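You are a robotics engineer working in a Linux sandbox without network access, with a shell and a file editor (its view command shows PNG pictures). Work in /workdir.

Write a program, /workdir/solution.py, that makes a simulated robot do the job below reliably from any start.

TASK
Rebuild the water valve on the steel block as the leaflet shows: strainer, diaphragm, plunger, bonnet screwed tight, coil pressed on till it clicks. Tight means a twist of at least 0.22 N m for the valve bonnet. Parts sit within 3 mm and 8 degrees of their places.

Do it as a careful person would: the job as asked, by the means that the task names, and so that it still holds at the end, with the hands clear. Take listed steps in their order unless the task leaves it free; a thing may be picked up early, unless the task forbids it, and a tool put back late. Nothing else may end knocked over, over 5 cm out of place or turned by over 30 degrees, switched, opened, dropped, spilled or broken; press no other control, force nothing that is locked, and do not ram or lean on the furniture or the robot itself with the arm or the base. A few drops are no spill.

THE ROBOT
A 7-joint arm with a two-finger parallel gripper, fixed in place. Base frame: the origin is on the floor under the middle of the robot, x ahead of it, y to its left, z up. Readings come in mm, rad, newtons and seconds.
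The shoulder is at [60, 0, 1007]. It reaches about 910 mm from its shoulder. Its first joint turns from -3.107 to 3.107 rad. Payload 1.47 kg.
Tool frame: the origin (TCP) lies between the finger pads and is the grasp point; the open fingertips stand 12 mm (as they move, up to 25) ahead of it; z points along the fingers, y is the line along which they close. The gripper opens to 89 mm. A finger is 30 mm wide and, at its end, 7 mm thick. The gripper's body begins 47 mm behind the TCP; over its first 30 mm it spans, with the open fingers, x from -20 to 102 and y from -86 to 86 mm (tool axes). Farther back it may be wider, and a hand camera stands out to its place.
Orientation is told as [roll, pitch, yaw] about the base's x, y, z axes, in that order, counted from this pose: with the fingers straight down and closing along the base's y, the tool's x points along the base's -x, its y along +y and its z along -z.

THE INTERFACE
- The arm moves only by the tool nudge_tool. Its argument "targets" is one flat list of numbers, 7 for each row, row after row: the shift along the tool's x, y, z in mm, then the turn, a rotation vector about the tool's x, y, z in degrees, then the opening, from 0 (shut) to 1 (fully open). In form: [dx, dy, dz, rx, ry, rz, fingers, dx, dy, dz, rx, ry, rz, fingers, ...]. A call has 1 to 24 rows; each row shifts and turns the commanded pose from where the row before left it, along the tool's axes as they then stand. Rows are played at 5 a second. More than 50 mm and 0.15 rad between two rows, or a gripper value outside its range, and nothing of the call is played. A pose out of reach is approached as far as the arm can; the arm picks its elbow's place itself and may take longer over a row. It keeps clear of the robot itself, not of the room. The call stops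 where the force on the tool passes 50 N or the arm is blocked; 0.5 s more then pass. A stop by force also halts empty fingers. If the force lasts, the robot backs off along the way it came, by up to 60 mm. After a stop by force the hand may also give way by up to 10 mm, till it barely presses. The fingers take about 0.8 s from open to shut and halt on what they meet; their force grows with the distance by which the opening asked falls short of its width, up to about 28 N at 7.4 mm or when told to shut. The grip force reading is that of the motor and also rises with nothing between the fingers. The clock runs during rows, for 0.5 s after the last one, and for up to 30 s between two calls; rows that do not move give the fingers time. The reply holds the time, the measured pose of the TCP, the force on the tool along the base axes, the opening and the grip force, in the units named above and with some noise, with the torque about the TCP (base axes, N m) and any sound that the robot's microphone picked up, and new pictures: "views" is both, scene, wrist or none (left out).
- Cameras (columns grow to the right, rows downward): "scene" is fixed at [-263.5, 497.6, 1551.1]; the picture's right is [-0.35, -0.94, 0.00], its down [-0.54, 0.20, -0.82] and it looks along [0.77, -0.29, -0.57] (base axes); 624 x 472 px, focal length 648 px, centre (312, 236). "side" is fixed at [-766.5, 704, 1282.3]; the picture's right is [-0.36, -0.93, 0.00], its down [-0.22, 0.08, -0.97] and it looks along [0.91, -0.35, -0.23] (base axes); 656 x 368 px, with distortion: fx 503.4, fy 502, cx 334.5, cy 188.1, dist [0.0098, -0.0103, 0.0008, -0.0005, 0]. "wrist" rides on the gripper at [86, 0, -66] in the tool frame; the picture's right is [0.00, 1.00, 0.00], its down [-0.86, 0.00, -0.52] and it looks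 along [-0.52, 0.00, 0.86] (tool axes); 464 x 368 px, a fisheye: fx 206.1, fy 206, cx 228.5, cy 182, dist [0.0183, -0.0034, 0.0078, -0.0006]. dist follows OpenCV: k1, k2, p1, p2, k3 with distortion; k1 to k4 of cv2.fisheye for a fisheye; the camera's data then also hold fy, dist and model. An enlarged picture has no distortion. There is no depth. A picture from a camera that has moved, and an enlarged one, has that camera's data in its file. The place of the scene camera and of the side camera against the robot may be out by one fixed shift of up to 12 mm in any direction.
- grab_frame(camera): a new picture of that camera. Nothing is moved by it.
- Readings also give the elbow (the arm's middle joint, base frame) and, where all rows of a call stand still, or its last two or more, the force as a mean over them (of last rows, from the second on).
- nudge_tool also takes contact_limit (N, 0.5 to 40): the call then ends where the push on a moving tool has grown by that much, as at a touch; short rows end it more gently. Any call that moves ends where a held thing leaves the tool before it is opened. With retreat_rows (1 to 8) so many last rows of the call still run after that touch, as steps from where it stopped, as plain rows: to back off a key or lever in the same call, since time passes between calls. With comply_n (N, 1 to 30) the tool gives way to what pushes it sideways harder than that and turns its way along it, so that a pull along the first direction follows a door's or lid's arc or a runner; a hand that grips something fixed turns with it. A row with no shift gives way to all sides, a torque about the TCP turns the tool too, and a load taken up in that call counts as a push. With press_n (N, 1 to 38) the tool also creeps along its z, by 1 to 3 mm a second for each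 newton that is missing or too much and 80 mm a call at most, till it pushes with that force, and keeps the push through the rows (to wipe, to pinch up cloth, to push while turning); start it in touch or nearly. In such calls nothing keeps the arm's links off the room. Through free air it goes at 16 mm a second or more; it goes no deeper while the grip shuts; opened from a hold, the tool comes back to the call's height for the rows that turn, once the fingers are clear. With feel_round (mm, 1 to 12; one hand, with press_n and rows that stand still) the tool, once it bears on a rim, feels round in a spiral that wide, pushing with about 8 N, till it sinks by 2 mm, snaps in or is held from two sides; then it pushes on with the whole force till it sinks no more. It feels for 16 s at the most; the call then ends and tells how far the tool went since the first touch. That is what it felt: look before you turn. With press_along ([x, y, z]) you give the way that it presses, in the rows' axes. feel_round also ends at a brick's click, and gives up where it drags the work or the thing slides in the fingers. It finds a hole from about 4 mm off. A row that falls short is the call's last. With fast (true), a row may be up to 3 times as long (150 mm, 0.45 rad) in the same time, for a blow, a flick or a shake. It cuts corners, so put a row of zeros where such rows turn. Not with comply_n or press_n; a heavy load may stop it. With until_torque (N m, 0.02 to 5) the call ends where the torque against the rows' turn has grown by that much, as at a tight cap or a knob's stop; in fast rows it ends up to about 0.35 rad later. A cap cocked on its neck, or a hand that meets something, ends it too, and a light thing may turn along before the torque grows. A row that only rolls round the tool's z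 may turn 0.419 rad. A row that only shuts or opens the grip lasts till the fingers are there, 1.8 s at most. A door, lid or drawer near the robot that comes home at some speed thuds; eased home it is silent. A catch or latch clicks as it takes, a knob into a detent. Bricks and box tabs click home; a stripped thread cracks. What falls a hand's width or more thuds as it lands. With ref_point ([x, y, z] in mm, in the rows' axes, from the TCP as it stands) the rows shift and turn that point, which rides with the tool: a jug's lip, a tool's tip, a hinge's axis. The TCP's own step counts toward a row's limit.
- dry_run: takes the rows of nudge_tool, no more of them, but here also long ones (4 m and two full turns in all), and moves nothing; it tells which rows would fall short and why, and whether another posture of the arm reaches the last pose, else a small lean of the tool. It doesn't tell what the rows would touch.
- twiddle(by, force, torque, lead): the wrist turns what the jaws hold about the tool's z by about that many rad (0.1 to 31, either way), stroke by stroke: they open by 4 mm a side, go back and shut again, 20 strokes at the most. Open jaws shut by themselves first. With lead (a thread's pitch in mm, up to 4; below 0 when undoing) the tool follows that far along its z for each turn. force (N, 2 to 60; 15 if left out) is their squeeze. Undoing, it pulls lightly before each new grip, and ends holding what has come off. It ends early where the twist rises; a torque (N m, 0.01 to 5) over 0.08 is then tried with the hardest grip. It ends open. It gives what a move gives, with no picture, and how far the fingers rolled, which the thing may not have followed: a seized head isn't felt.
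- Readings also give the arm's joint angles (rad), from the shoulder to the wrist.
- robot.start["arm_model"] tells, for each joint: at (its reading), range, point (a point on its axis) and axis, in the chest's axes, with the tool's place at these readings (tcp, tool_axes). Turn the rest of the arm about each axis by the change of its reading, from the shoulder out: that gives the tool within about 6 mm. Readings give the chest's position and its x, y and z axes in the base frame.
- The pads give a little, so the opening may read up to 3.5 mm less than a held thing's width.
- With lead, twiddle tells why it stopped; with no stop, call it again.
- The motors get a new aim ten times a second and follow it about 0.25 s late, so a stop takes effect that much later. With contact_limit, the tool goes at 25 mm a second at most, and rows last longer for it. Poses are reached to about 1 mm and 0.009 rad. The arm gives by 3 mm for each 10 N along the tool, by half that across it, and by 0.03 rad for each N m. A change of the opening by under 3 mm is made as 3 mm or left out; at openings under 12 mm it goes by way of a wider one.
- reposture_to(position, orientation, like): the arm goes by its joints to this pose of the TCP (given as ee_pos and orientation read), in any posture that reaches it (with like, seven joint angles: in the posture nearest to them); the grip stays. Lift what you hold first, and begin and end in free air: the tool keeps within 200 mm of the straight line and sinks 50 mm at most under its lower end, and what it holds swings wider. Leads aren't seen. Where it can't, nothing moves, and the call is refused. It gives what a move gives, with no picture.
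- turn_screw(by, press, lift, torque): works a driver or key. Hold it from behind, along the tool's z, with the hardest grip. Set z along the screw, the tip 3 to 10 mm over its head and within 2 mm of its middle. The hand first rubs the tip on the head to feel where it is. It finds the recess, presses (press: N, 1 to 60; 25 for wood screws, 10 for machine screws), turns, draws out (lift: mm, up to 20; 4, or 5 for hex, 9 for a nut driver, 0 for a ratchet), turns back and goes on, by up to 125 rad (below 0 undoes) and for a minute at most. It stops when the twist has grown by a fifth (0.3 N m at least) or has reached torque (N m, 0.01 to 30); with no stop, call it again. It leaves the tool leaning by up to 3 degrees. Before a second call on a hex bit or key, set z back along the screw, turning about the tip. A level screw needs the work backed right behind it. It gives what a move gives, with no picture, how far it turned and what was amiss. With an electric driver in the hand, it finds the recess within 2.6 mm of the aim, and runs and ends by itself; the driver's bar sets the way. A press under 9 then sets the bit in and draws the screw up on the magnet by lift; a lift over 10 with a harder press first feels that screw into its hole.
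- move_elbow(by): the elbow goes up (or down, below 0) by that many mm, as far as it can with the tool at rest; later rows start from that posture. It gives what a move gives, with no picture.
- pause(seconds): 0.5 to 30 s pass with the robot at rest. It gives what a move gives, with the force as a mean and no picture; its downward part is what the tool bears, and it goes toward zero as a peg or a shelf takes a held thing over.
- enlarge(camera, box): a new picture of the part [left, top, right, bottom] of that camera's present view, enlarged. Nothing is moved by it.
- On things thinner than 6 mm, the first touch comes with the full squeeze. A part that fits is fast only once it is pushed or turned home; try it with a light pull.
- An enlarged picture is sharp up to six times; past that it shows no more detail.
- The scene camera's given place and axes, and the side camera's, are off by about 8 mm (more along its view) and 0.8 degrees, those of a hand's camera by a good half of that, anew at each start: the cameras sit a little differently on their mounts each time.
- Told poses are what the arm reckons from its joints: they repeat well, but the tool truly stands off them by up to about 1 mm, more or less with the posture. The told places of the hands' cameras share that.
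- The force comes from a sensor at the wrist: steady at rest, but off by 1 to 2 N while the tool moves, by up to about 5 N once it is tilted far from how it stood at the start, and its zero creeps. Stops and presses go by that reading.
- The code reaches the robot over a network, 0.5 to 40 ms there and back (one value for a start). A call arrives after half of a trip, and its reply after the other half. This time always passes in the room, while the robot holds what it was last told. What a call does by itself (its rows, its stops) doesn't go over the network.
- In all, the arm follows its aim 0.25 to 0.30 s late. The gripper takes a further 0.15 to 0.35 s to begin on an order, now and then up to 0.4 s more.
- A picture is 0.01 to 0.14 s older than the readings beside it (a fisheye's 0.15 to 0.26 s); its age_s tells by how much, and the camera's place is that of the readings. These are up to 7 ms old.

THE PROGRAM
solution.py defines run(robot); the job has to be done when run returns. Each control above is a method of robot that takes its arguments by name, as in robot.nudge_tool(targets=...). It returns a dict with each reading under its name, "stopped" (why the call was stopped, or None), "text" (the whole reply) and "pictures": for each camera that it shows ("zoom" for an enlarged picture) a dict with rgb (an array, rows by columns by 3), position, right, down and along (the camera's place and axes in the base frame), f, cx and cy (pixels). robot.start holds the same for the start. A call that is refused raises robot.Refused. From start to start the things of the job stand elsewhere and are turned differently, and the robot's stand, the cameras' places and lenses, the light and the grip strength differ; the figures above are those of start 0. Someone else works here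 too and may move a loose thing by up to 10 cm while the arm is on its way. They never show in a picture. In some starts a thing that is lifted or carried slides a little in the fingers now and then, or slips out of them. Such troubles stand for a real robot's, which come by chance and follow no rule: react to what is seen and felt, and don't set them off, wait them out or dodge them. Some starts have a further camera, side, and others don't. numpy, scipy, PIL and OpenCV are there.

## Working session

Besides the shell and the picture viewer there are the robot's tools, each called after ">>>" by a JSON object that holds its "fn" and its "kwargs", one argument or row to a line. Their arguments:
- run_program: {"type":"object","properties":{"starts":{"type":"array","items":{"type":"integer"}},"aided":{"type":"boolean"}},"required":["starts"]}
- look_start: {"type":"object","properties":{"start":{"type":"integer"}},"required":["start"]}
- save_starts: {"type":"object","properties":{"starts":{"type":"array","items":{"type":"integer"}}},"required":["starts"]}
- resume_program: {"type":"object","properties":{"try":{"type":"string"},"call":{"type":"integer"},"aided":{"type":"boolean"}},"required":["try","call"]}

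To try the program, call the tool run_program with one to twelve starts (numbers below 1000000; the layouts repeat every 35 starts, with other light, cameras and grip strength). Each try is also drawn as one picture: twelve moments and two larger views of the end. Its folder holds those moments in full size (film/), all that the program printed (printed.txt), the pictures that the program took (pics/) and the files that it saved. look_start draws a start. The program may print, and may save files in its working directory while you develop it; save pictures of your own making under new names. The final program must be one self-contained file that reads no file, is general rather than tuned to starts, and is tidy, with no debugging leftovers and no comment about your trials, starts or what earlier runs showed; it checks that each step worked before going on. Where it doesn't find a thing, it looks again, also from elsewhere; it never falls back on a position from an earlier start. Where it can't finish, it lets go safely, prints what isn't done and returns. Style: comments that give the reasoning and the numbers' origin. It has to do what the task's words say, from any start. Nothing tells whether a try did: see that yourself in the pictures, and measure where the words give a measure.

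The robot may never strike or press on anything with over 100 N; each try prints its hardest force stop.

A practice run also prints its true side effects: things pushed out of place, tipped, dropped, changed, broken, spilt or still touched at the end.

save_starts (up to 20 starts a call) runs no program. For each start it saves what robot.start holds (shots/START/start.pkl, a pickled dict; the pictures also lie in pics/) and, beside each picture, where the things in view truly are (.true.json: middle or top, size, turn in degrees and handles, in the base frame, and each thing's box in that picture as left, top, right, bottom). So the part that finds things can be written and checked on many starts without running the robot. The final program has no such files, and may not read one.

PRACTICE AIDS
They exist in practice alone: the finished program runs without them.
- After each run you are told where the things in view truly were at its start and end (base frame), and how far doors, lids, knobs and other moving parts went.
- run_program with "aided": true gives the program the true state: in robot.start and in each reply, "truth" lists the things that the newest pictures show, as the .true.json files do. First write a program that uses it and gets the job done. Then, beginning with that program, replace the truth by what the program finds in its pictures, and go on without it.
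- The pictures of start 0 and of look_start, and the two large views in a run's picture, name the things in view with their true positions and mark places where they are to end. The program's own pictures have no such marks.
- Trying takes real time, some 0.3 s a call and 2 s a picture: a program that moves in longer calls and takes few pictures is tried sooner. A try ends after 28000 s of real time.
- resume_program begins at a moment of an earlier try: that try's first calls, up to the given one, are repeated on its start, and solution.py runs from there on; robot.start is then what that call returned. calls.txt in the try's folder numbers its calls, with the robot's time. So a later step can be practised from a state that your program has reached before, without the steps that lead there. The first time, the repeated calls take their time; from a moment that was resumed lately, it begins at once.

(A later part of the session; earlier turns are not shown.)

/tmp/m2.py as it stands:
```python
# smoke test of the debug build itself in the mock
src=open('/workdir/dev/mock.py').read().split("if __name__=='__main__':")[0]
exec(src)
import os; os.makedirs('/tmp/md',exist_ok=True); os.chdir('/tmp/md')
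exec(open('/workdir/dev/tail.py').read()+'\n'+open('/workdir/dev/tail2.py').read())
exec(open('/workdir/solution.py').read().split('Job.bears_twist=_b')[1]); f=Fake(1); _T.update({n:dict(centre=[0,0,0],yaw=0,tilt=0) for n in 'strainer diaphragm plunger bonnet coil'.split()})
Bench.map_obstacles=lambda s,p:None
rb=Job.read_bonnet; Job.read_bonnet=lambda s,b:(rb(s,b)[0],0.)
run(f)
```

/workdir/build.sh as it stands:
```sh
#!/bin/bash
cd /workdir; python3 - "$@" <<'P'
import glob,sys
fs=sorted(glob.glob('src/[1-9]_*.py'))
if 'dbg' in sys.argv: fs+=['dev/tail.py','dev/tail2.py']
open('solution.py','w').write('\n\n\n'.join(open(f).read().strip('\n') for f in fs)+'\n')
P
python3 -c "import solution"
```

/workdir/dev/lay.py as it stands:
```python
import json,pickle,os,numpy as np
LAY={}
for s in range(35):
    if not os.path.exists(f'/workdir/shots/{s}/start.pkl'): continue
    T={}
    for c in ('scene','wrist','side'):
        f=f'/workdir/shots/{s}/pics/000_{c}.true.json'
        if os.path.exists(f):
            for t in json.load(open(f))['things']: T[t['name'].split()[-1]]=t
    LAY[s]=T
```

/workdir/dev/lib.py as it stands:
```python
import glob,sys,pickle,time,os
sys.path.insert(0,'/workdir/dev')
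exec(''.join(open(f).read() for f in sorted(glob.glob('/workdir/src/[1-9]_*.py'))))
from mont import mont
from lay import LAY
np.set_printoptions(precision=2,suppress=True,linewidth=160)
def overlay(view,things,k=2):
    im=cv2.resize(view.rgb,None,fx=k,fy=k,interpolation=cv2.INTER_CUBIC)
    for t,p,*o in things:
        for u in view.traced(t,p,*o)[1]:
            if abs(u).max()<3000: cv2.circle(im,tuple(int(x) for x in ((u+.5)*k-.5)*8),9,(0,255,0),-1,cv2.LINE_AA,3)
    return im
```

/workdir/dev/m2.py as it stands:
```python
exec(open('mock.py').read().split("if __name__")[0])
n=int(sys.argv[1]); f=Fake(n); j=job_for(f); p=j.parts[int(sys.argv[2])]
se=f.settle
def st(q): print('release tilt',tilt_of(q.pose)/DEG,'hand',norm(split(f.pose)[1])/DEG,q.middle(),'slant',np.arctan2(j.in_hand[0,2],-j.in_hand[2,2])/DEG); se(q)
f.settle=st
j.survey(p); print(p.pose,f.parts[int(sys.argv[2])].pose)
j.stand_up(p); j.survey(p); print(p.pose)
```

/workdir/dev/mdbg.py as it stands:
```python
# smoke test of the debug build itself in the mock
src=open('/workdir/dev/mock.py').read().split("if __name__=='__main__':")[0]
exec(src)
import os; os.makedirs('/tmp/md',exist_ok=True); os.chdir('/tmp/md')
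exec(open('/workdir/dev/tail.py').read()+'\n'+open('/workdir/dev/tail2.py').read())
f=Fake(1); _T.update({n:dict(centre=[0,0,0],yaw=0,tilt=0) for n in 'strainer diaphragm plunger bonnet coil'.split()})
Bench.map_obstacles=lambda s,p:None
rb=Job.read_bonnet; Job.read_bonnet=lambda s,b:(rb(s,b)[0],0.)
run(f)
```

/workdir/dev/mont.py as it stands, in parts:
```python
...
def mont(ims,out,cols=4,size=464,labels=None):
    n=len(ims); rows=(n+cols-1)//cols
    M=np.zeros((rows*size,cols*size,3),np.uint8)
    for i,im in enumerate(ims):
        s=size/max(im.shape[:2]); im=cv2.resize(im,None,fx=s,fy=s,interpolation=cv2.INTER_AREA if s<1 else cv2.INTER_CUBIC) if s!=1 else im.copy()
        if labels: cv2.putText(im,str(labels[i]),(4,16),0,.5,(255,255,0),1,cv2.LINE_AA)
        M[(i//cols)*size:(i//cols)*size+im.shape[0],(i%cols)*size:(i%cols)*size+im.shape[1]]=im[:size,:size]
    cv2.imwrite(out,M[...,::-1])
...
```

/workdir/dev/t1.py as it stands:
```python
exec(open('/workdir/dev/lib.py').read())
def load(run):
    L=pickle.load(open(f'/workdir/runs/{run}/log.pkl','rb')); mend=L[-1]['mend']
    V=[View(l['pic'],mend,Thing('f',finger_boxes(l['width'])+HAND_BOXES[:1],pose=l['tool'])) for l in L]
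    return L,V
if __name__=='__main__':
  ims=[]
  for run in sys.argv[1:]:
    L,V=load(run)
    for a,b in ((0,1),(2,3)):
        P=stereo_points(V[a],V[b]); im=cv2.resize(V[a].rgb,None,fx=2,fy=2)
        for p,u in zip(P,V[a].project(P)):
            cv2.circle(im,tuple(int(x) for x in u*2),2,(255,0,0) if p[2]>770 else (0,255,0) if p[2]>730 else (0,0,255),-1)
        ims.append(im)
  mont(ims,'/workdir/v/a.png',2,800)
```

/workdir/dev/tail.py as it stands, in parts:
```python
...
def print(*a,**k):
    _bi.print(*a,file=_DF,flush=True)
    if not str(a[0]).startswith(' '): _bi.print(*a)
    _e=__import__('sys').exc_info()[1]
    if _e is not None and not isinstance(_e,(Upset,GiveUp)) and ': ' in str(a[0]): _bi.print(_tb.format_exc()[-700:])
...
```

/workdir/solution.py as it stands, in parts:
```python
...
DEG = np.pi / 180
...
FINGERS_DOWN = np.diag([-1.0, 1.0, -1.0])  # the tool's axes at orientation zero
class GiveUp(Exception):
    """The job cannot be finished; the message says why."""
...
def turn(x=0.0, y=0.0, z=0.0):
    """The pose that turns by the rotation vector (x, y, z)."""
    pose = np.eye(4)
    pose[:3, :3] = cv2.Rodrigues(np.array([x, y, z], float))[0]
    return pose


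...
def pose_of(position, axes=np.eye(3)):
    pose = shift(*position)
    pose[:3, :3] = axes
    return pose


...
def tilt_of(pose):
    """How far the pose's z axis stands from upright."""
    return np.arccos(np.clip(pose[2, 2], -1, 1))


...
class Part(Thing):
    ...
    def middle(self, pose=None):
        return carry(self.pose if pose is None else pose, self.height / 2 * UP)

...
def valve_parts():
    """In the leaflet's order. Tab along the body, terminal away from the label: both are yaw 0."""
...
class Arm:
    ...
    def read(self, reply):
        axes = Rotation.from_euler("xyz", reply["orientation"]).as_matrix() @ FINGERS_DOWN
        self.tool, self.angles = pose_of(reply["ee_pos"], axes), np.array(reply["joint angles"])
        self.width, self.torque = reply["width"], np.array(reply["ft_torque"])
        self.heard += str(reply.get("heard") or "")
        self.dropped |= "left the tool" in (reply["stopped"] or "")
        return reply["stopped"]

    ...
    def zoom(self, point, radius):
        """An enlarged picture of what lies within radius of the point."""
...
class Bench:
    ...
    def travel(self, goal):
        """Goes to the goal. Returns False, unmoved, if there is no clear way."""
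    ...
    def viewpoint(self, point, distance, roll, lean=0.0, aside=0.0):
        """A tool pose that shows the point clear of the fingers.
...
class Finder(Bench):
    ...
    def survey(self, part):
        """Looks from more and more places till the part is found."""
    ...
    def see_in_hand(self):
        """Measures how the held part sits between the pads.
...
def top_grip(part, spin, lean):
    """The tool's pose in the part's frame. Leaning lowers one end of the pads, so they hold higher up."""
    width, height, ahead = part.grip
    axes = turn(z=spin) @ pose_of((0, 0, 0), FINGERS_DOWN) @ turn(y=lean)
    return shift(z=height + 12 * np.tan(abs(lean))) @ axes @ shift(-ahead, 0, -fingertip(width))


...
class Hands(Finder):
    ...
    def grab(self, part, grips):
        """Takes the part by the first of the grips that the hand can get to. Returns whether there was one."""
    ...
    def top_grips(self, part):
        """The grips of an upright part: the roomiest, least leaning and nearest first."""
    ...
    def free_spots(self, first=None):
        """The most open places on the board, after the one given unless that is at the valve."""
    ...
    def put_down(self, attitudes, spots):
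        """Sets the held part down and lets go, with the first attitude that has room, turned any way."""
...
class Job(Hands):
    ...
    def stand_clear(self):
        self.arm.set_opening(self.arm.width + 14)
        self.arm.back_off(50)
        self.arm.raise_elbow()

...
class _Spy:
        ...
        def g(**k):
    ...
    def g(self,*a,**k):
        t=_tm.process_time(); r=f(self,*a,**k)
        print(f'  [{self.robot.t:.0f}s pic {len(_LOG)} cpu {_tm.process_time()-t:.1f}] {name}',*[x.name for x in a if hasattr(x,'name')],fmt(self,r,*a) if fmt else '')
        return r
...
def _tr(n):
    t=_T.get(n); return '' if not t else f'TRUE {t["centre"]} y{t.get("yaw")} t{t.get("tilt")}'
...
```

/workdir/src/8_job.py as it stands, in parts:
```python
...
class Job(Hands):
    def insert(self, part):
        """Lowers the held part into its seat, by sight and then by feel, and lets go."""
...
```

```bash
cd /workdir/dev && python3 - <<'P'
from t1 import *
L,V=load('030_start41')
idx=[140,142,143,145,146,148,149,155]
mont([V[i].rgb for i in idx],'/workdir/v/a.png',4,464,idx); print('ok')
P
```

```text
ok
```

View /workdir/v/a.png

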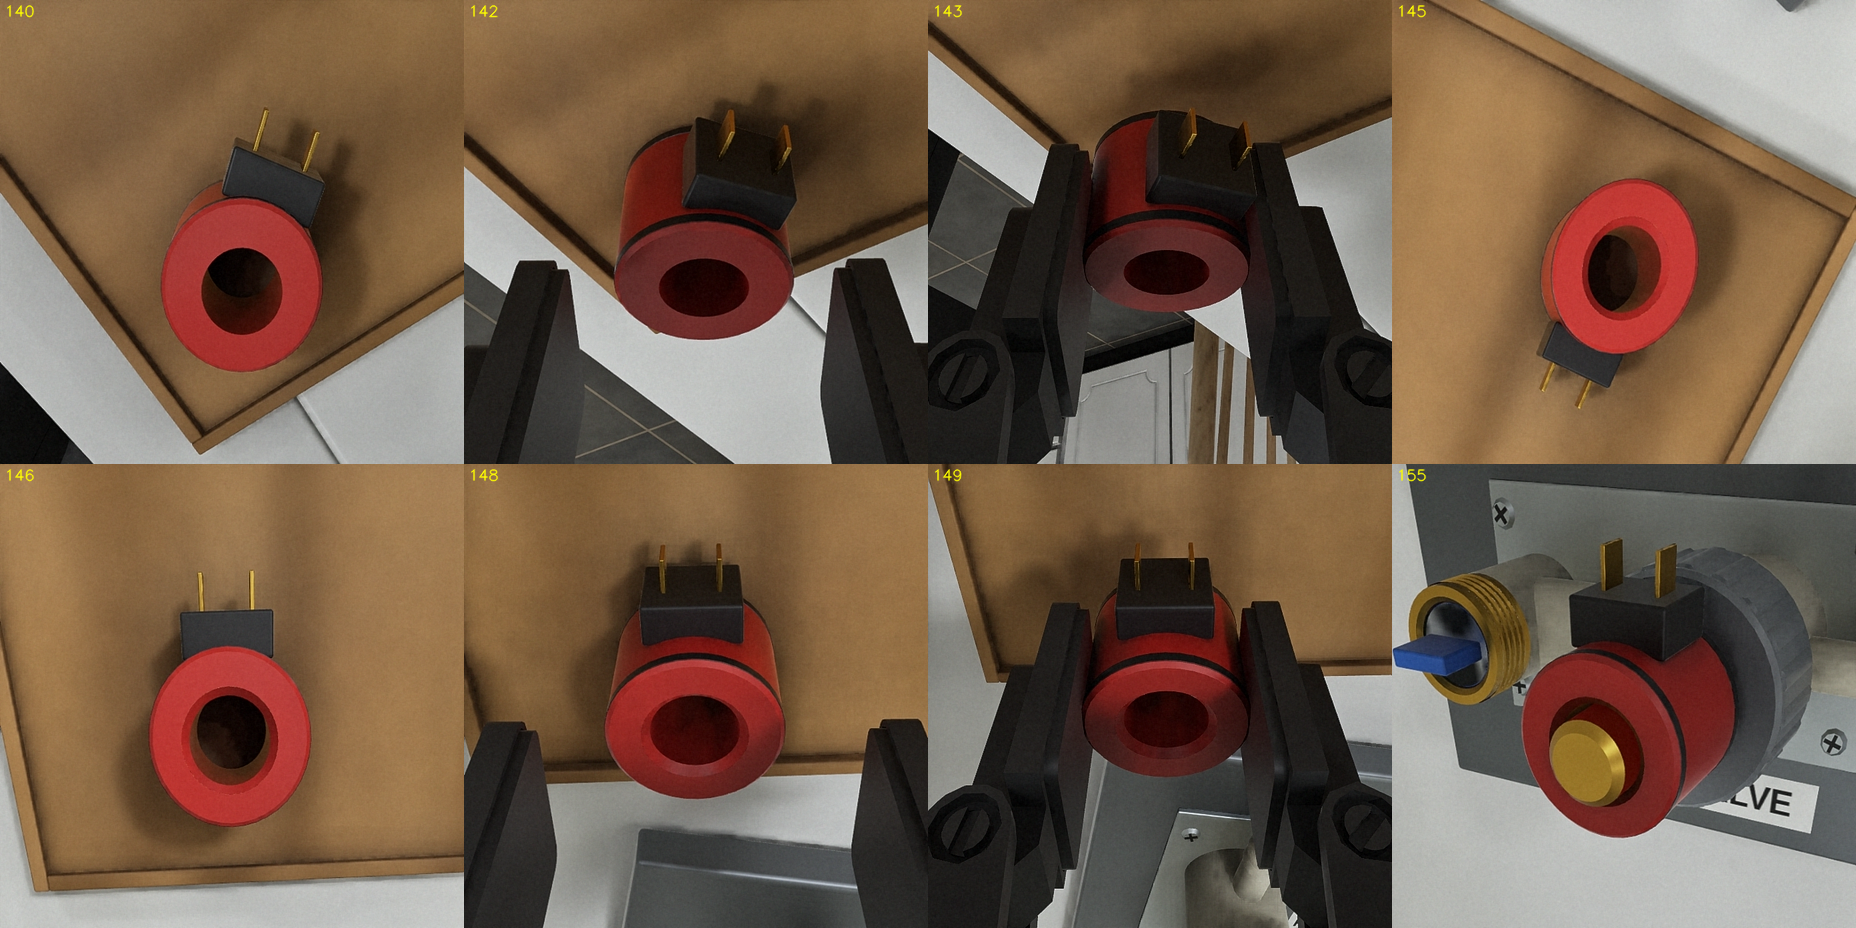

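```bash
cd /workdir/dev && python3 - <<'P'
import pickle,glob,os
for d in sorted(glob.glob('/workdir/runs/0[12]*_start*')+glob.glob('/workdir/runs/03*_start*')):
    if not os.path.exists(d+'/log.pkl'): continue
    try: L=pickle.load(open(d+'/log.pkl','rb'))
    except Exception as e: continue
    for n in 'plunger','coil','diaphragm':
        seq=[]
        for i,l in enumerate(L):
            t=l.get('truth',{}).get(n)
            if t and t.get('tilt') is not None:
                k=int(round(t['tilt']/45))*45
                if not seq or seq[-1][1]!=k: seq.append((i,k))
        if any(k for _,k in seq): print(d[-11:],n,seq)
P
ls /workdir/start0/pics; python3 - <<'P'
import sys; sys.path.insert(0,'/workdir/dev')
from lay import LAY
print({n:[(k,v['tilt']) for k,v in T.items() if k in 'strainer diaphragm plunger bonnet coil' and v['tilt']] for n,T in LAY.items()})
P
```

```text
000_scene.json
000_scene.png
000_side.json
000_side.png
000_wrist.json
000_wrist.png
{0: [], 1: [], 2: [], 3: [('strainer', 90), ('bonnet', 90)], 4: [], 5: [('bonnet', 90)], 6: [('bonnet', 90)], 7: [], 8: [], 9: [], 10: [], 11: [], 12: [], 13: [('strainer', 90)], 14: [], 15: [('bonnet', 90)], 16: [], 17: [], 18: [], 19: [], 21: [], 22: [], 23: [], 24: [], 25: [('bonnet', 90), ('coil', 2)], 26: [('strainer', 90), ('bonnet', 90)], 27: [], 28: [('strainer', 90)], 29: [], 30: [], 31: [], 32: [('strainer', 90)], 33: [('bonnet', 90)], 34: [('strainer', 90)]}Traceback (most recent call last):
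  File "<stdin>", line 9, in <module>
AttributeError: 'list' object has no attribute 'get'
```

```bash
cd /workdir/dev && python3 - <<'P'
import pickle,glob,os
for d in sorted(glob.glob('/workdir/runs/0[123]*_start*')):
    if not os.path.exists(d+'/log.pkl'): continue
    try: L=pickle.load(open(d+'/log.pkl','rb'))
    except Exception as e: continue
    for n in 'plunger','coil','diaphragm','strainer','bonnet':
        seq=[]
        for i,l in enumerate(L):
            T=l.get('truth',{}) if isinstance(l,dict) else {}
            t=T.get(n) if isinstance(T,dict) else None
            if t and t.get('tilt') is not None:
                k=int(round(t['tilt']/22.5)*22.5)
                if not seq or seq[-1][1]!=k: seq.append((i,k))
        if any(k>30 for _,k in seq) and (n not in('strainer','bonnet') or any(k>130 for _,k in seq)): print(d[-11:],n,seq)
P
```

```text
030_start41 coil [(0, 0), (144, 180)]
```

```bash
cd /workdir && cat > dev/hook_topple.py <<'P'

_inst=Job.install; _once=set()
def _topple(self,part):
    if part.name in _TOPPLE and part.name not in _once:
        _once.add(part.name)
        self.survey(part)
        grips=[(p,w) for p,w in self.top_grips(part) if part.name!='diaphragm' or (inv(p)@part.pose)[0,2]>.35]
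        if self.grab(part,grips):
            self.see_in_hand()
            self.handy=lambda p:False
            self.put_down([pose_of((0,0,0),FINGERS_DOWN)@turn(y=a*DEG) for a in ((-62,-56,-50) if _SIGN<0 else (62,56,50))],self.free_spots())
            del self.handy
            self.stand_clear(); at=part.middle(); self.arm.zoom(at,60)
            c=np.array(_T[part.name]['centre'],float); print('TOPPLED',part.name,_tr(part.name),'pic',len(_LOG))
            for roll,lean,aside in ((0,30,1),(0,30,-1),(2,30,1),(-2,30,-1),(2.4,35,-2.5),(-2.4,35,2.5),(0,0,0)):
                if self.travel(self.viewpoint(c,125,roll,lean*DEG,aside)): self.arm.zoom(c,part.size+8)
            print('    shots till',len(_LOG))
            part.pose=None; self.lost_at=at
    _inst(self,part)
Job.install=_topple
_TOPPLE='diaphragm','plunger','coil'; _SIGN=1
P
python3 - <<'P'
exec(open('/workdir/dev/lib.py').read())
p=valve_parts()[1]
for l in 24,-24:
    ih=inv(top_grip(p,0,l*DEG)); print(l,ih[0,2],[round(tilt_of(pose_of((0,0,0),FINGERS_DOWN)@turn(y=a*DEG)@ih)/DEG) for a in (62,-62)])
P
./build.sh dbg && cat dev/hook_topple.py >> solution.py && cd dev && sed -e "s#^f=Fake(1);#exec(open('/workdir/solution.py').read().split('Job.bears_twist=_b')[1]); f=Fake(1);#" mdbg.py > /tmp/m2.py && timeout 500 python3 -u /tmp/m2.py 2>&1 | tail -12 | cut -c1-200; grep -E "take|put_down|TOPP" /tmp/md/dbg.txt | cut -c1-150
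```

```text
24 0.4067366430758003 [38, 86]
-24 -0.4067366430758003 [86, 38]
fit the coil: the coil does not come to stand where it can be taken
fit the coil: the coil does not come to stand where it can be taken
fit the coil: the coil does not come to stand where it can be taken
fit the coil: the coil does not come to stand where it can be taken
fit the coil: the coil does not come to stand where it can be taken
fit the coil: the coil does not come to stand where it can be taken
fit the coil: the coil does not come to stand where it can be taken
fit the coil: the coil does not come to stand where it can be taken
fit the coil: the coil does not come to stand where it can be taken
fit the coil: the coil does not come to stand where it can be taken
Stopped: 10 attempts to fit the coil failed. Not done: fit the coil, press the coil home, check the result, take the hand away.
real 325.59838604927063 robot 1936.9000000002152
  [55s pic 20 cpu 1.1] take strainer w3.966942616404827 tilt 9 q7 0.71
  [90s pic 31 cpu 0.8] take diaphragm w8.702180066901697 tilt 24 q7 -2.29
  [109s pic 32 cpu 1.2] put_down tilt 62
TOPPLED diaphragm TRUE [0, 0, 0] y0 t0 pic 33
  [136s pic 38 cpu 0.8] take diaphragm w8.741172089887272 tilt 0 q7 2.34
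  [172s pic 49 cpu 0.8] take plunger w9.945222218904995 tilt 0 q7 2.14
  [181s pic 51 cpu 1.4] put_down tilt 0
  [205s pic 55 cpu 0.8] take plunger w9.945269734411115 tilt 0 q7 1.97
  [237s pic 66 cpu 0.8] take bonnet w45.35202520699329 tilt 0 q7 1.31
  [392s pic 93 cpu 1.5] take coil w31.87532170924029 tilt 0 q7 1.96
  [408s pic 94 cpu 1.6] put_down tilt 62
TOPPLED coil TRUE [0, 0, 0] y0 t0 pic 95
  [434s pic 102 cpu 1.8] take coil w27.20233008630818 tilt 0 q7 0.28
  [441s pic 103 cpu 2.9] put_down tilt 0
  [463s pic 107 cpu 1.8] take coil w27.207775845370236 tilt 0 q7 0.31
  [470s pic 108 cpu 2.9] put_down tilt 0
  [493s pic 112 cpu 1.9] take coil w27.202330086308145 tilt 0 q7 0.29
  [500s pic 113 cpu 3.0] put_down tilt 0
  [522s pic 117 cpu 1.8] take coil w27.207775845370193 tilt 0 q7 0.31
  [530s pic 118 cpu 2.9] put_down tilt 0
  [552s pic 122 cpu 1.7] take coil w27.202330086308102 tilt 0 q7 0.29
  [559s pic 123 cpu 2.8] put_down tilt 0
fit the coil: the coil does not come to stand where it can be taken
  [587s pic 128 cpu 1.8] take coil w27.207775845370158 tilt 0 q7 0.29
  [594s pic 129 cpu 2.9] put_down tilt 0
  [617s pic 133 cpu 1.8] take coil w27.207382797494006 tilt 0 q7 0.30
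  [624s pic 134 cpu 2.8] put_down tilt 0
  [646s pic 138 cpu 1.8] take coil w27.202330086308077 tilt 0 q7 0.30
  [653s pic 139 cpu 2.9] put_down tilt 0
  [675s pic 143 cpu 1.9] take coil w27.20777584537015 tilt 0 q7 0.33
  [682s pic 144 cpu 2.9] put_down tilt 0
  [704s pic 148 cpu 1.8] take coil w27.20777584537015 tilt 0 q7 0.33
  [712s pic 149 cpu 2.9] put_down tilt 0
fit the coil: the coil does not come to stand where it can be taken
  [739s pic 154 cpu 1.9] take coil w27.207775845370136 tilt 0 q7 0.31
  [746s pic 155 cpu 3.0] put_down tilt 0
  [769s pic 159 cpu 2.0] take coil w27.202723198662255 tilt 0 q7 0.31
  [776s pic 160 cpu 3.1] put_down tilt 0
  [798s pic 164 cpu 1.8] take coil w27.207775845370122 tilt 0 q7 0.34
  [805s pic 165 cpu 3.2] put_down tilt 0
  [828s pic 169 cpu 2.1] take coil w27.20272319866224 tilt 0 q7 0.32
  [835s pic 170 cpu 3.2] put_down tilt 0
  [857s pic 174 cpu 2.0] take coil w27.207775845370108 tilt 0 q7 0.36
  [864s pic 175 cpu 3.2] put_down tilt 0
fit the coil: the coil does not come to stand where it can be taken
  [892s pic 180 cpu 2.0] take coil w27.202330086308066 tilt 0 q7 0.25
  [899s pic 181 cpu 3.2] put_down tilt 0
  [921s pic 185 cpu 2.0] take coil w27.207775845370122 tilt 0 q7 0.26
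  [928s pic 186 cpu 3.2] put_down tilt 0
  [950s pic 190 cpu 2.0] take coil w27.207775845370108 tilt 0 q7 0.27
  [958s pic 191 cpu 3.1] put_down tilt 0
  [980s pic 195 cpu 2.0] take coil w27.207775845370108 tilt 0 q7 0.26
  [987s pic 196 cpu 3.2] put_down tilt 0
  [1009s pic 200 cpu 1.9] take coil w27.20233008630803 tilt 0 q7 0.24
  [1016s pic 201 cpu 3.1] put_down tilt 0
fit the coil: the coil does not come to stand where it can be taken
  [1043s pic 206 cpu 1.9] take coil w27.202723198662234 tilt 0 q7 0.27
  [1050s pic 207 cpu 3.0] put_down tilt 0
  [1073s pic 211 cpu 1.9] take coil w27.202723198662213 tilt 0 q7 0.25
  [1080s pic 212 cpu 3.1] put_down tilt 0
  [1102s pic 216 cpu 1.9] take coil w27.212827663281686 tilt 0 q7 0.26
  [1109s pic 217 cpu 2.9] put_down tilt 0
  [1132s pic 221 cpu 1.9] take coil w27.207775845370058 tilt 0 q7 0.25
  [1139s pic 222 cpu 3.0] put_down tilt 0
  [1162s pic 226 cpu 1.9] take coil w27.207775845370037 tilt 0 q7 0.25
  [1169s pic 227 cpu 2.9] put_down tilt 0
fit the coil: the coil does not come to stand where it can be taken
  [1196s pic 232 cpu 1.9] take coil w27.212827663281644 tilt 0 q7 0.26
  [1203s pic 233 cpu 3.0] put_down tilt 0
  [1226s pic 237 cpu 1.8] take coil w27.20777584537001 tilt 0 q7 0.25
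  [1233s pic 238 cpu 2.9] put_down tilt 0
  [1255s pic 242 cpu 1.9] take coil w27.207775845369994 tilt 0 q7 0.25
  [1262s pic 243 cpu 3.0] put_down tilt 0
  [1285s pic 247 cpu 1.8] take coil w27.207775845369987 tilt 0 q7 0.25
  [1292s pic 248 cpu 2.8] put_down tilt 0
  [1314s pic 252 cpu 1.7] take coil w27.212827663281594 tilt 0 q7 0.26
  [1321s pic 253 cpu 2.8] put_down tilt 0
fit the coil: the coil does not come to stand where it can be taken
  [1349s pic 258 cpu 1.8] take coil w27.20777584536998 tilt 0 q7 0.25
  [1356s pic 259 cpu 2.8] put_down tilt 0
  [1378s pic 263 cpu 1.7] take coil w27.20777584536998 tilt 0 q7 0.26
  [1385s pic 264 cpu 2.7] put_down tilt 0
  [1408s pic 268 cpu 1.7] take coil w27.20777584536998 tilt 0 q7 0.26
  [1415s pic 269 cpu 2.8] put_down tilt 0
  [1437s pic 273 cpu 1.8] take coil w27.21282766328158 tilt 0 q7 0.25
  [1444s pic 274 cpu 2.9] put_down tilt 0
  [1467s pic 278 cpu 2.0] take coil w27.2027231986621 tilt 0 q7 0.25
  [1474s pic 279 cpu 2.9] put_down tilt 0
fit the coil: the coil does not come to stand where it can be taken
  [1501s pic 284 cpu 1.9] take coil w27.212827663281566 tilt 0 q7 0.26
  [1509s pic 285 cpu 2.8] put_down tilt 0
  [1531s pic 289 cpu 1.7] take coil w27.20777584536995 tilt 0 q7 0.26
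  [1538s pic 290 cpu 2.9] put_down tilt 0
  [1560s pic 294 cpu 1.8] take coil w27.207775845369937 tilt 0 q7 0.25
  [1567s pic 295 cpu 2.8] put_down tilt 0
  [1590s pic 299 cpu 1.8] take coil w27.20777584536993 tilt 0 q7 0.24
  [1597s pic 300 cpu 3.0] put_down tilt 0
  [1619s pic 304 cpu 1.9] take coil w27.207775845369916 tilt 0 q7 0.25
  [1627s pic 305 cpu 2.9] put_down tilt 0
fit the coil: the coil does not come to stand where it can be taken
  [1654s pic 310 cpu 1.9] take coil w27.207775845369916 tilt 0 q7 0.25
  [1661s pic 311 cpu 3.0] put_down tilt 0
  [1683s pic 315 cpu 1.8] take coil w27.20777584536991 tilt 0 q7 0.26
  [1690s pic 316 cpu 3.0] put_down tilt 0
  [1713s pic 320 cpu 1.9] take coil w27.20777584536991 tilt 0 q7 0.26
  [1720s pic 321 cpu 3.1] put_down tilt 0
  [1742s pic 325 cpu 1.7] take coil w27.20777584536991 tilt 0 q7 0.26
  [1749s pic 326 cpu 3.0] put_down tilt 0
  [1772s pic 330 cpu 1.9] take coil w27.207775845369902 tilt 0 q7 0.25
  [1779s pic 331 cpu 3.1] put_down tilt 0
fit the coil: the coil does not come to stand where it can be taken
  [1806s pic 336 cpu 1.7] take coil w27.207775845369902 tilt 0 q7 0.26
  [1813s pic 337 cpu 3.1] put_down tilt 0
  [1835s pic 341 cpu 1.9] take coil w27.207775845369902 tilt 0 q7 0.27
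  [1842s pic 342 cpu 3.0] put_down tilt 0
  [1865s pic 346 cpu 1.8] take coil w27.202723198662035 tilt 0 q7 0.25
  [1872s pic 347 cpu 3.0] put_down tilt 0
  [1894s pic 351 cpu 1.8] take coil w27.212827663281487 tilt 0 q7 0.26
  [1901s pic 352 cpu 3.0] put_down tilt 0
  [1923s pic 356 cpu 1.9] take coil w27.20777584536986 tilt 0 q7 0.25
  [1931s pic 357 cpu 2.9] put_down tilt 0
fit the coil: the coil does not come to stand where it can be taken
Stopped: 10 attempts to fit the coil failed. Not done: fit the coil, press the coil home, check the result, take the hand away.
```

```bash
cd /workdir && cat > dev/hook_topple.py <<'P'

_inst=Job.install; _once=set()
def _lay(self,part,shots=False):
    self.survey(part)
    grips=[(p,w) for p,w in self.top_grips(part) if part.name!='diaphragm' or (inv(p)@part.pose)[0,2]<-.35]
    if self.grab(part,grips):
        self.see_in_hand()
        self.handy=lambda p:False; g=self.ground; self.ground=lambda p:g(p)+9
        try: self.put_down([pose_of((0,0,0),FINGERS_DOWN)@turn(y=a*DEG) for a in (62,56,50)],self.free_spots())
        finally: del self.handy,self.ground
        self.stand_clear(); at=part.middle(); self.arm.zoom(at,60)
        c=np.array(_T[part.name]['centre'],float); print('TOPPLED',part.name,_tr(part.name),'pic',len(_LOG))
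        for roll,lean,aside in ((0,30,1),(0,30,-1),(2,30,1),(-2,30,-1),(2.4,35,-2.5),(-2.4,35,2.5),(0,0,0))*shots:
            if self.travel(self.viewpoint(c,125,roll,lean*DEG,aside)): self.arm.zoom(c,part.size+8)
        print('    shots till',len(_LOG))
        part.pose=None; self.lost_at=at
def _topple(self,part):
    if part.name in _TOPPLE and part.name not in _once:
        _once.add(part.name); _lay(self,part)
    _inst(self,part)
Job.install=_topple
_TOPPLE='diaphragm','plunger','coil'
P
cat > /tmp/shots.py <<'P'
def _only(self,part):
    for p in self.parts[2],self.parts[4],self.parts[1]:
        if p.name not in _once: _once.add(p.name); _lay(self,p,True)
    raise GiveUp('pictures taken')
Job.install=_only
P
./build.sh dbg && cat dev/hook_topple.py /tmp/shots.py >> solution.py && cd dev && timeout 500 python3 -u /tmp/m2.py 2>&1 | tail -12 | cut -c1-200; grep -E "take|put_down|TOPP" /tmp/md/dbg.txt | cut -c1-150 | head -20
```

```text
FAKE: hand in board 68 -2.4
FAKE: hand in board 69 -2.4
FAKE: hand in board 70 -2.4
TOPPLED plunger TRUE [0, 0, 0] y0 t0 pic 22
TOPPLED coil TRUE [0, 0, 0] y0 t0 pic 30
TOPPLED diaphragm TRUE [0, 0, 0] y0 t0 pic 40
Stopped: pictures taken. Not done: fit the strainer, fit the diaphragm, fit the plunger, fit the bonnet, screw the bonnet tight, fit the coil, press the coil home, check the result, take the hand away
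real 39.50434064865112 robot 157.49999999999977
  [52s pic 20 cpu 0.7] take plunger w9.996632342149574 tilt 0 q7 -2.12
  [72s pic 21 cpu 1.1] put_down tilt 62
TOPPLED plunger TRUE [0, 0, 0] y0 t0 pic 22
  [95s pic 28 cpu 1.2] take coil w31.87547934955062 tilt 0 q7 1.96
  [110s pic 29 cpu 1.2] put_down tilt 62
TOPPLED coil TRUE [0, 0, 0] y0 t0 pic 30
  [135s pic 38 cpu 0.8] take diaphragm w8.78573265231486 tilt 24 q7 1.04
  [149s pic 39 cpu 1.0] put_down tilt 62
TOPPLED diaphragm TRUE [0, 0, 0] y0 t0 pic 40
Stopped: pictures taken. Not done: fit the strainer, fit the diaphragm, fit the plunger, fit the bonnet, screw the bonnet tight, fit the coil, press t
```

```bash
cd /workdir && sed -i 's/g(p)+9/g(p)+12/' dev/hook_topple.py && ./build.sh dbg && cat dev/hook_topple.py /tmp/shots.py >> solution.py
```

```text
(no output)
```

>>> {"fn": "run_program", "kwargs": {
  "starts": [7,9],
  "aided": true
}}

```text
start 7: the program ran to its end; ended at 283 s after 169 calls; force stops 0; side effects: none; picture: runs/031_start7/film.png
truly, at the start (base frame, mm): water valve body middle [673.0, 251.0, 778.0], turned -48.0 degrees; inlet strainer middle [504.0, 243.0, 771.0], turned 179.0 degrees; valve diaphragm middle [425.0, 179.0, 768.0], turned -32.0 degrees; valve plunger middle [475.0, 240.0, 772.0], turned -38.0 degrees; valve bonnet middle [486.0, 181.0, 786.0], turned 179.0 degrees; solenoid coil middle [368.0, 207.0, 772.0], turned 106.0 degrees; valve parts board middle [441.0, 209.0, 757.0], turned 179.0 degrees
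truly, at the end (base frame, mm): water valve body middle [721.0, 229.0, 778.0], turned -48.0 degrees; inlet strainer middle [504.0, 243.0, 771.0], turned 179.0 degrees; valve diaphragm middle [430.0, 206.0, 768.0], turned -50.0 degrees; valve plunger middle [475.0, 240.0, 772.0], turned -38.0 degrees; valve bonnet middle [486.0, 181.0, 786.0], turned 179.0 degrees; solenoid coil middle [393.0, 223.0, 773.0], turned 37.0 degrees; valve parts board middle [441.0, 209.0, 757.0], turned 179.0 degrees; water valve leaflet middle [638.0, -6.0, 883.0], turned 171.0 degrees; carrot top middle [447.0, -218.0, 762.0], turned -150.0 degrees; scrap saucer middle [460.0, -240.0, 760.0], turned 0.0 degrees; lemon peel middle [485.0, -240.0, 763.0], turned 90.0 degrees
MOVED [40] body [673.0, 251.0, 778.0] -> [721.0, 229.0, 778.0] t0 tcp [624.1, 178.2, 857.6]
find the valve and the parts: the valve is not where it was
fit the strainer: the plunger is not where it was
TOPPLED coil TRUE [370.0, 208.0, 777.0] y-150.0 t90 pic 42
MOVED [242] coil [370.0, 208.0, 777.0] -> [402.0, 227.0, 773.0] t90 tcp [430.1, 182.0, 800.0]
MOVED [258] coil [402.0, 226.0, 773.0] -> [393.0, 224.0, 773.0] t90 tcp [426.5, 254.9, 800.0]
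TOPPLED diaphragm TRUE [430.0, 206.0, 768.0] y-50.0 t0 pic 60
Stopped: pictures taken. Not done: fit the strainer, fit the diaphragm, fit the plunger, fit the bonnet, screw the bonnet tight, fit the coil, press the coil home, check the result, take the hand away.
real 267.40454292297363 robot 283.1

start 9: the program ran to its end; ended at 389 s after 233 calls; force stops 0; side effects: none; picture: runs/031_start9/film.png
truly, at the start (base frame, mm): water valve body middle [331.0, 452.0, 778.0], turned -144.0 degrees; inlet strainer middle [445.0, 306.0, 771.0], turned 14.0 degrees; valve diaphragm middle [502.0, 283.0, 768.0], turned -39.0 degrees; valve plunger middle [548.0, 245.0, 772.0], turned -39.0 degrees; valve bonnet middle [507.0, 359.0, 786.0], turned -39.0 degrees; solenoid coil middle [573.0, 306.0, 772.0], turned -39.0 degrees; water valve leaflet middle [498.0, 625.0, 883.0], turned -48.0 degrees
truly, at the end (base frame, mm): water valve body middle [331.0, 452.0, 778.0], turned -144.0 degrees; inlet strainer middle [445.0, 306.0, 771.0], turned 14.0 degrees; valve diaphragm middle [538.0, 286.0, 769.0], turned -35.0 degrees; valve plunger middle [560.0, 232.0, 763.0], turned 161.0 degrees; valve bonnet middle [507.0, 359.0, 786.0], turned -39.0 degrees; solenoid coil middle [584.0, 283.0, 777.0], turned 1.0 degrees; valve parts board middle [524.0, 309.0, 757.0], turned -39.0 degrees; water valve leaflet middle [498.0, 625.0, 883.0], turned -48.0 degrees
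truly, parts that move: pizza box left lid wing turns from 90 (shut) to 0 (open) degrees: 0 at the start, 0 to 0 on the way, 0 at the end
TOPPLED plunger TRUE [560.0, 232.0, 763.0] y161.0 t90 pic 28
MOVED [226] coil [590.0, 284.0, 777.0] -> [584.0, 283.0, 777.0] t90 tcp [582.7, 251.6, 809.8]
TOPPLED coil TRUE [584.0, 283.0, 777.0] y1.0 t90 pic 58
TOPPLED diaphragm TRUE [538.0, 286.0, 769.0] y-35.0 t109 pic 96
Stopped: pictures taken. Not done: fit the strainer, fit the diaphragm, fit the plunger, fit the bonnet, screw the bonnet tight, fit the coil, press the coil home, check the result, take the hand away.
real 394.7364625930786 robot 388.6
```

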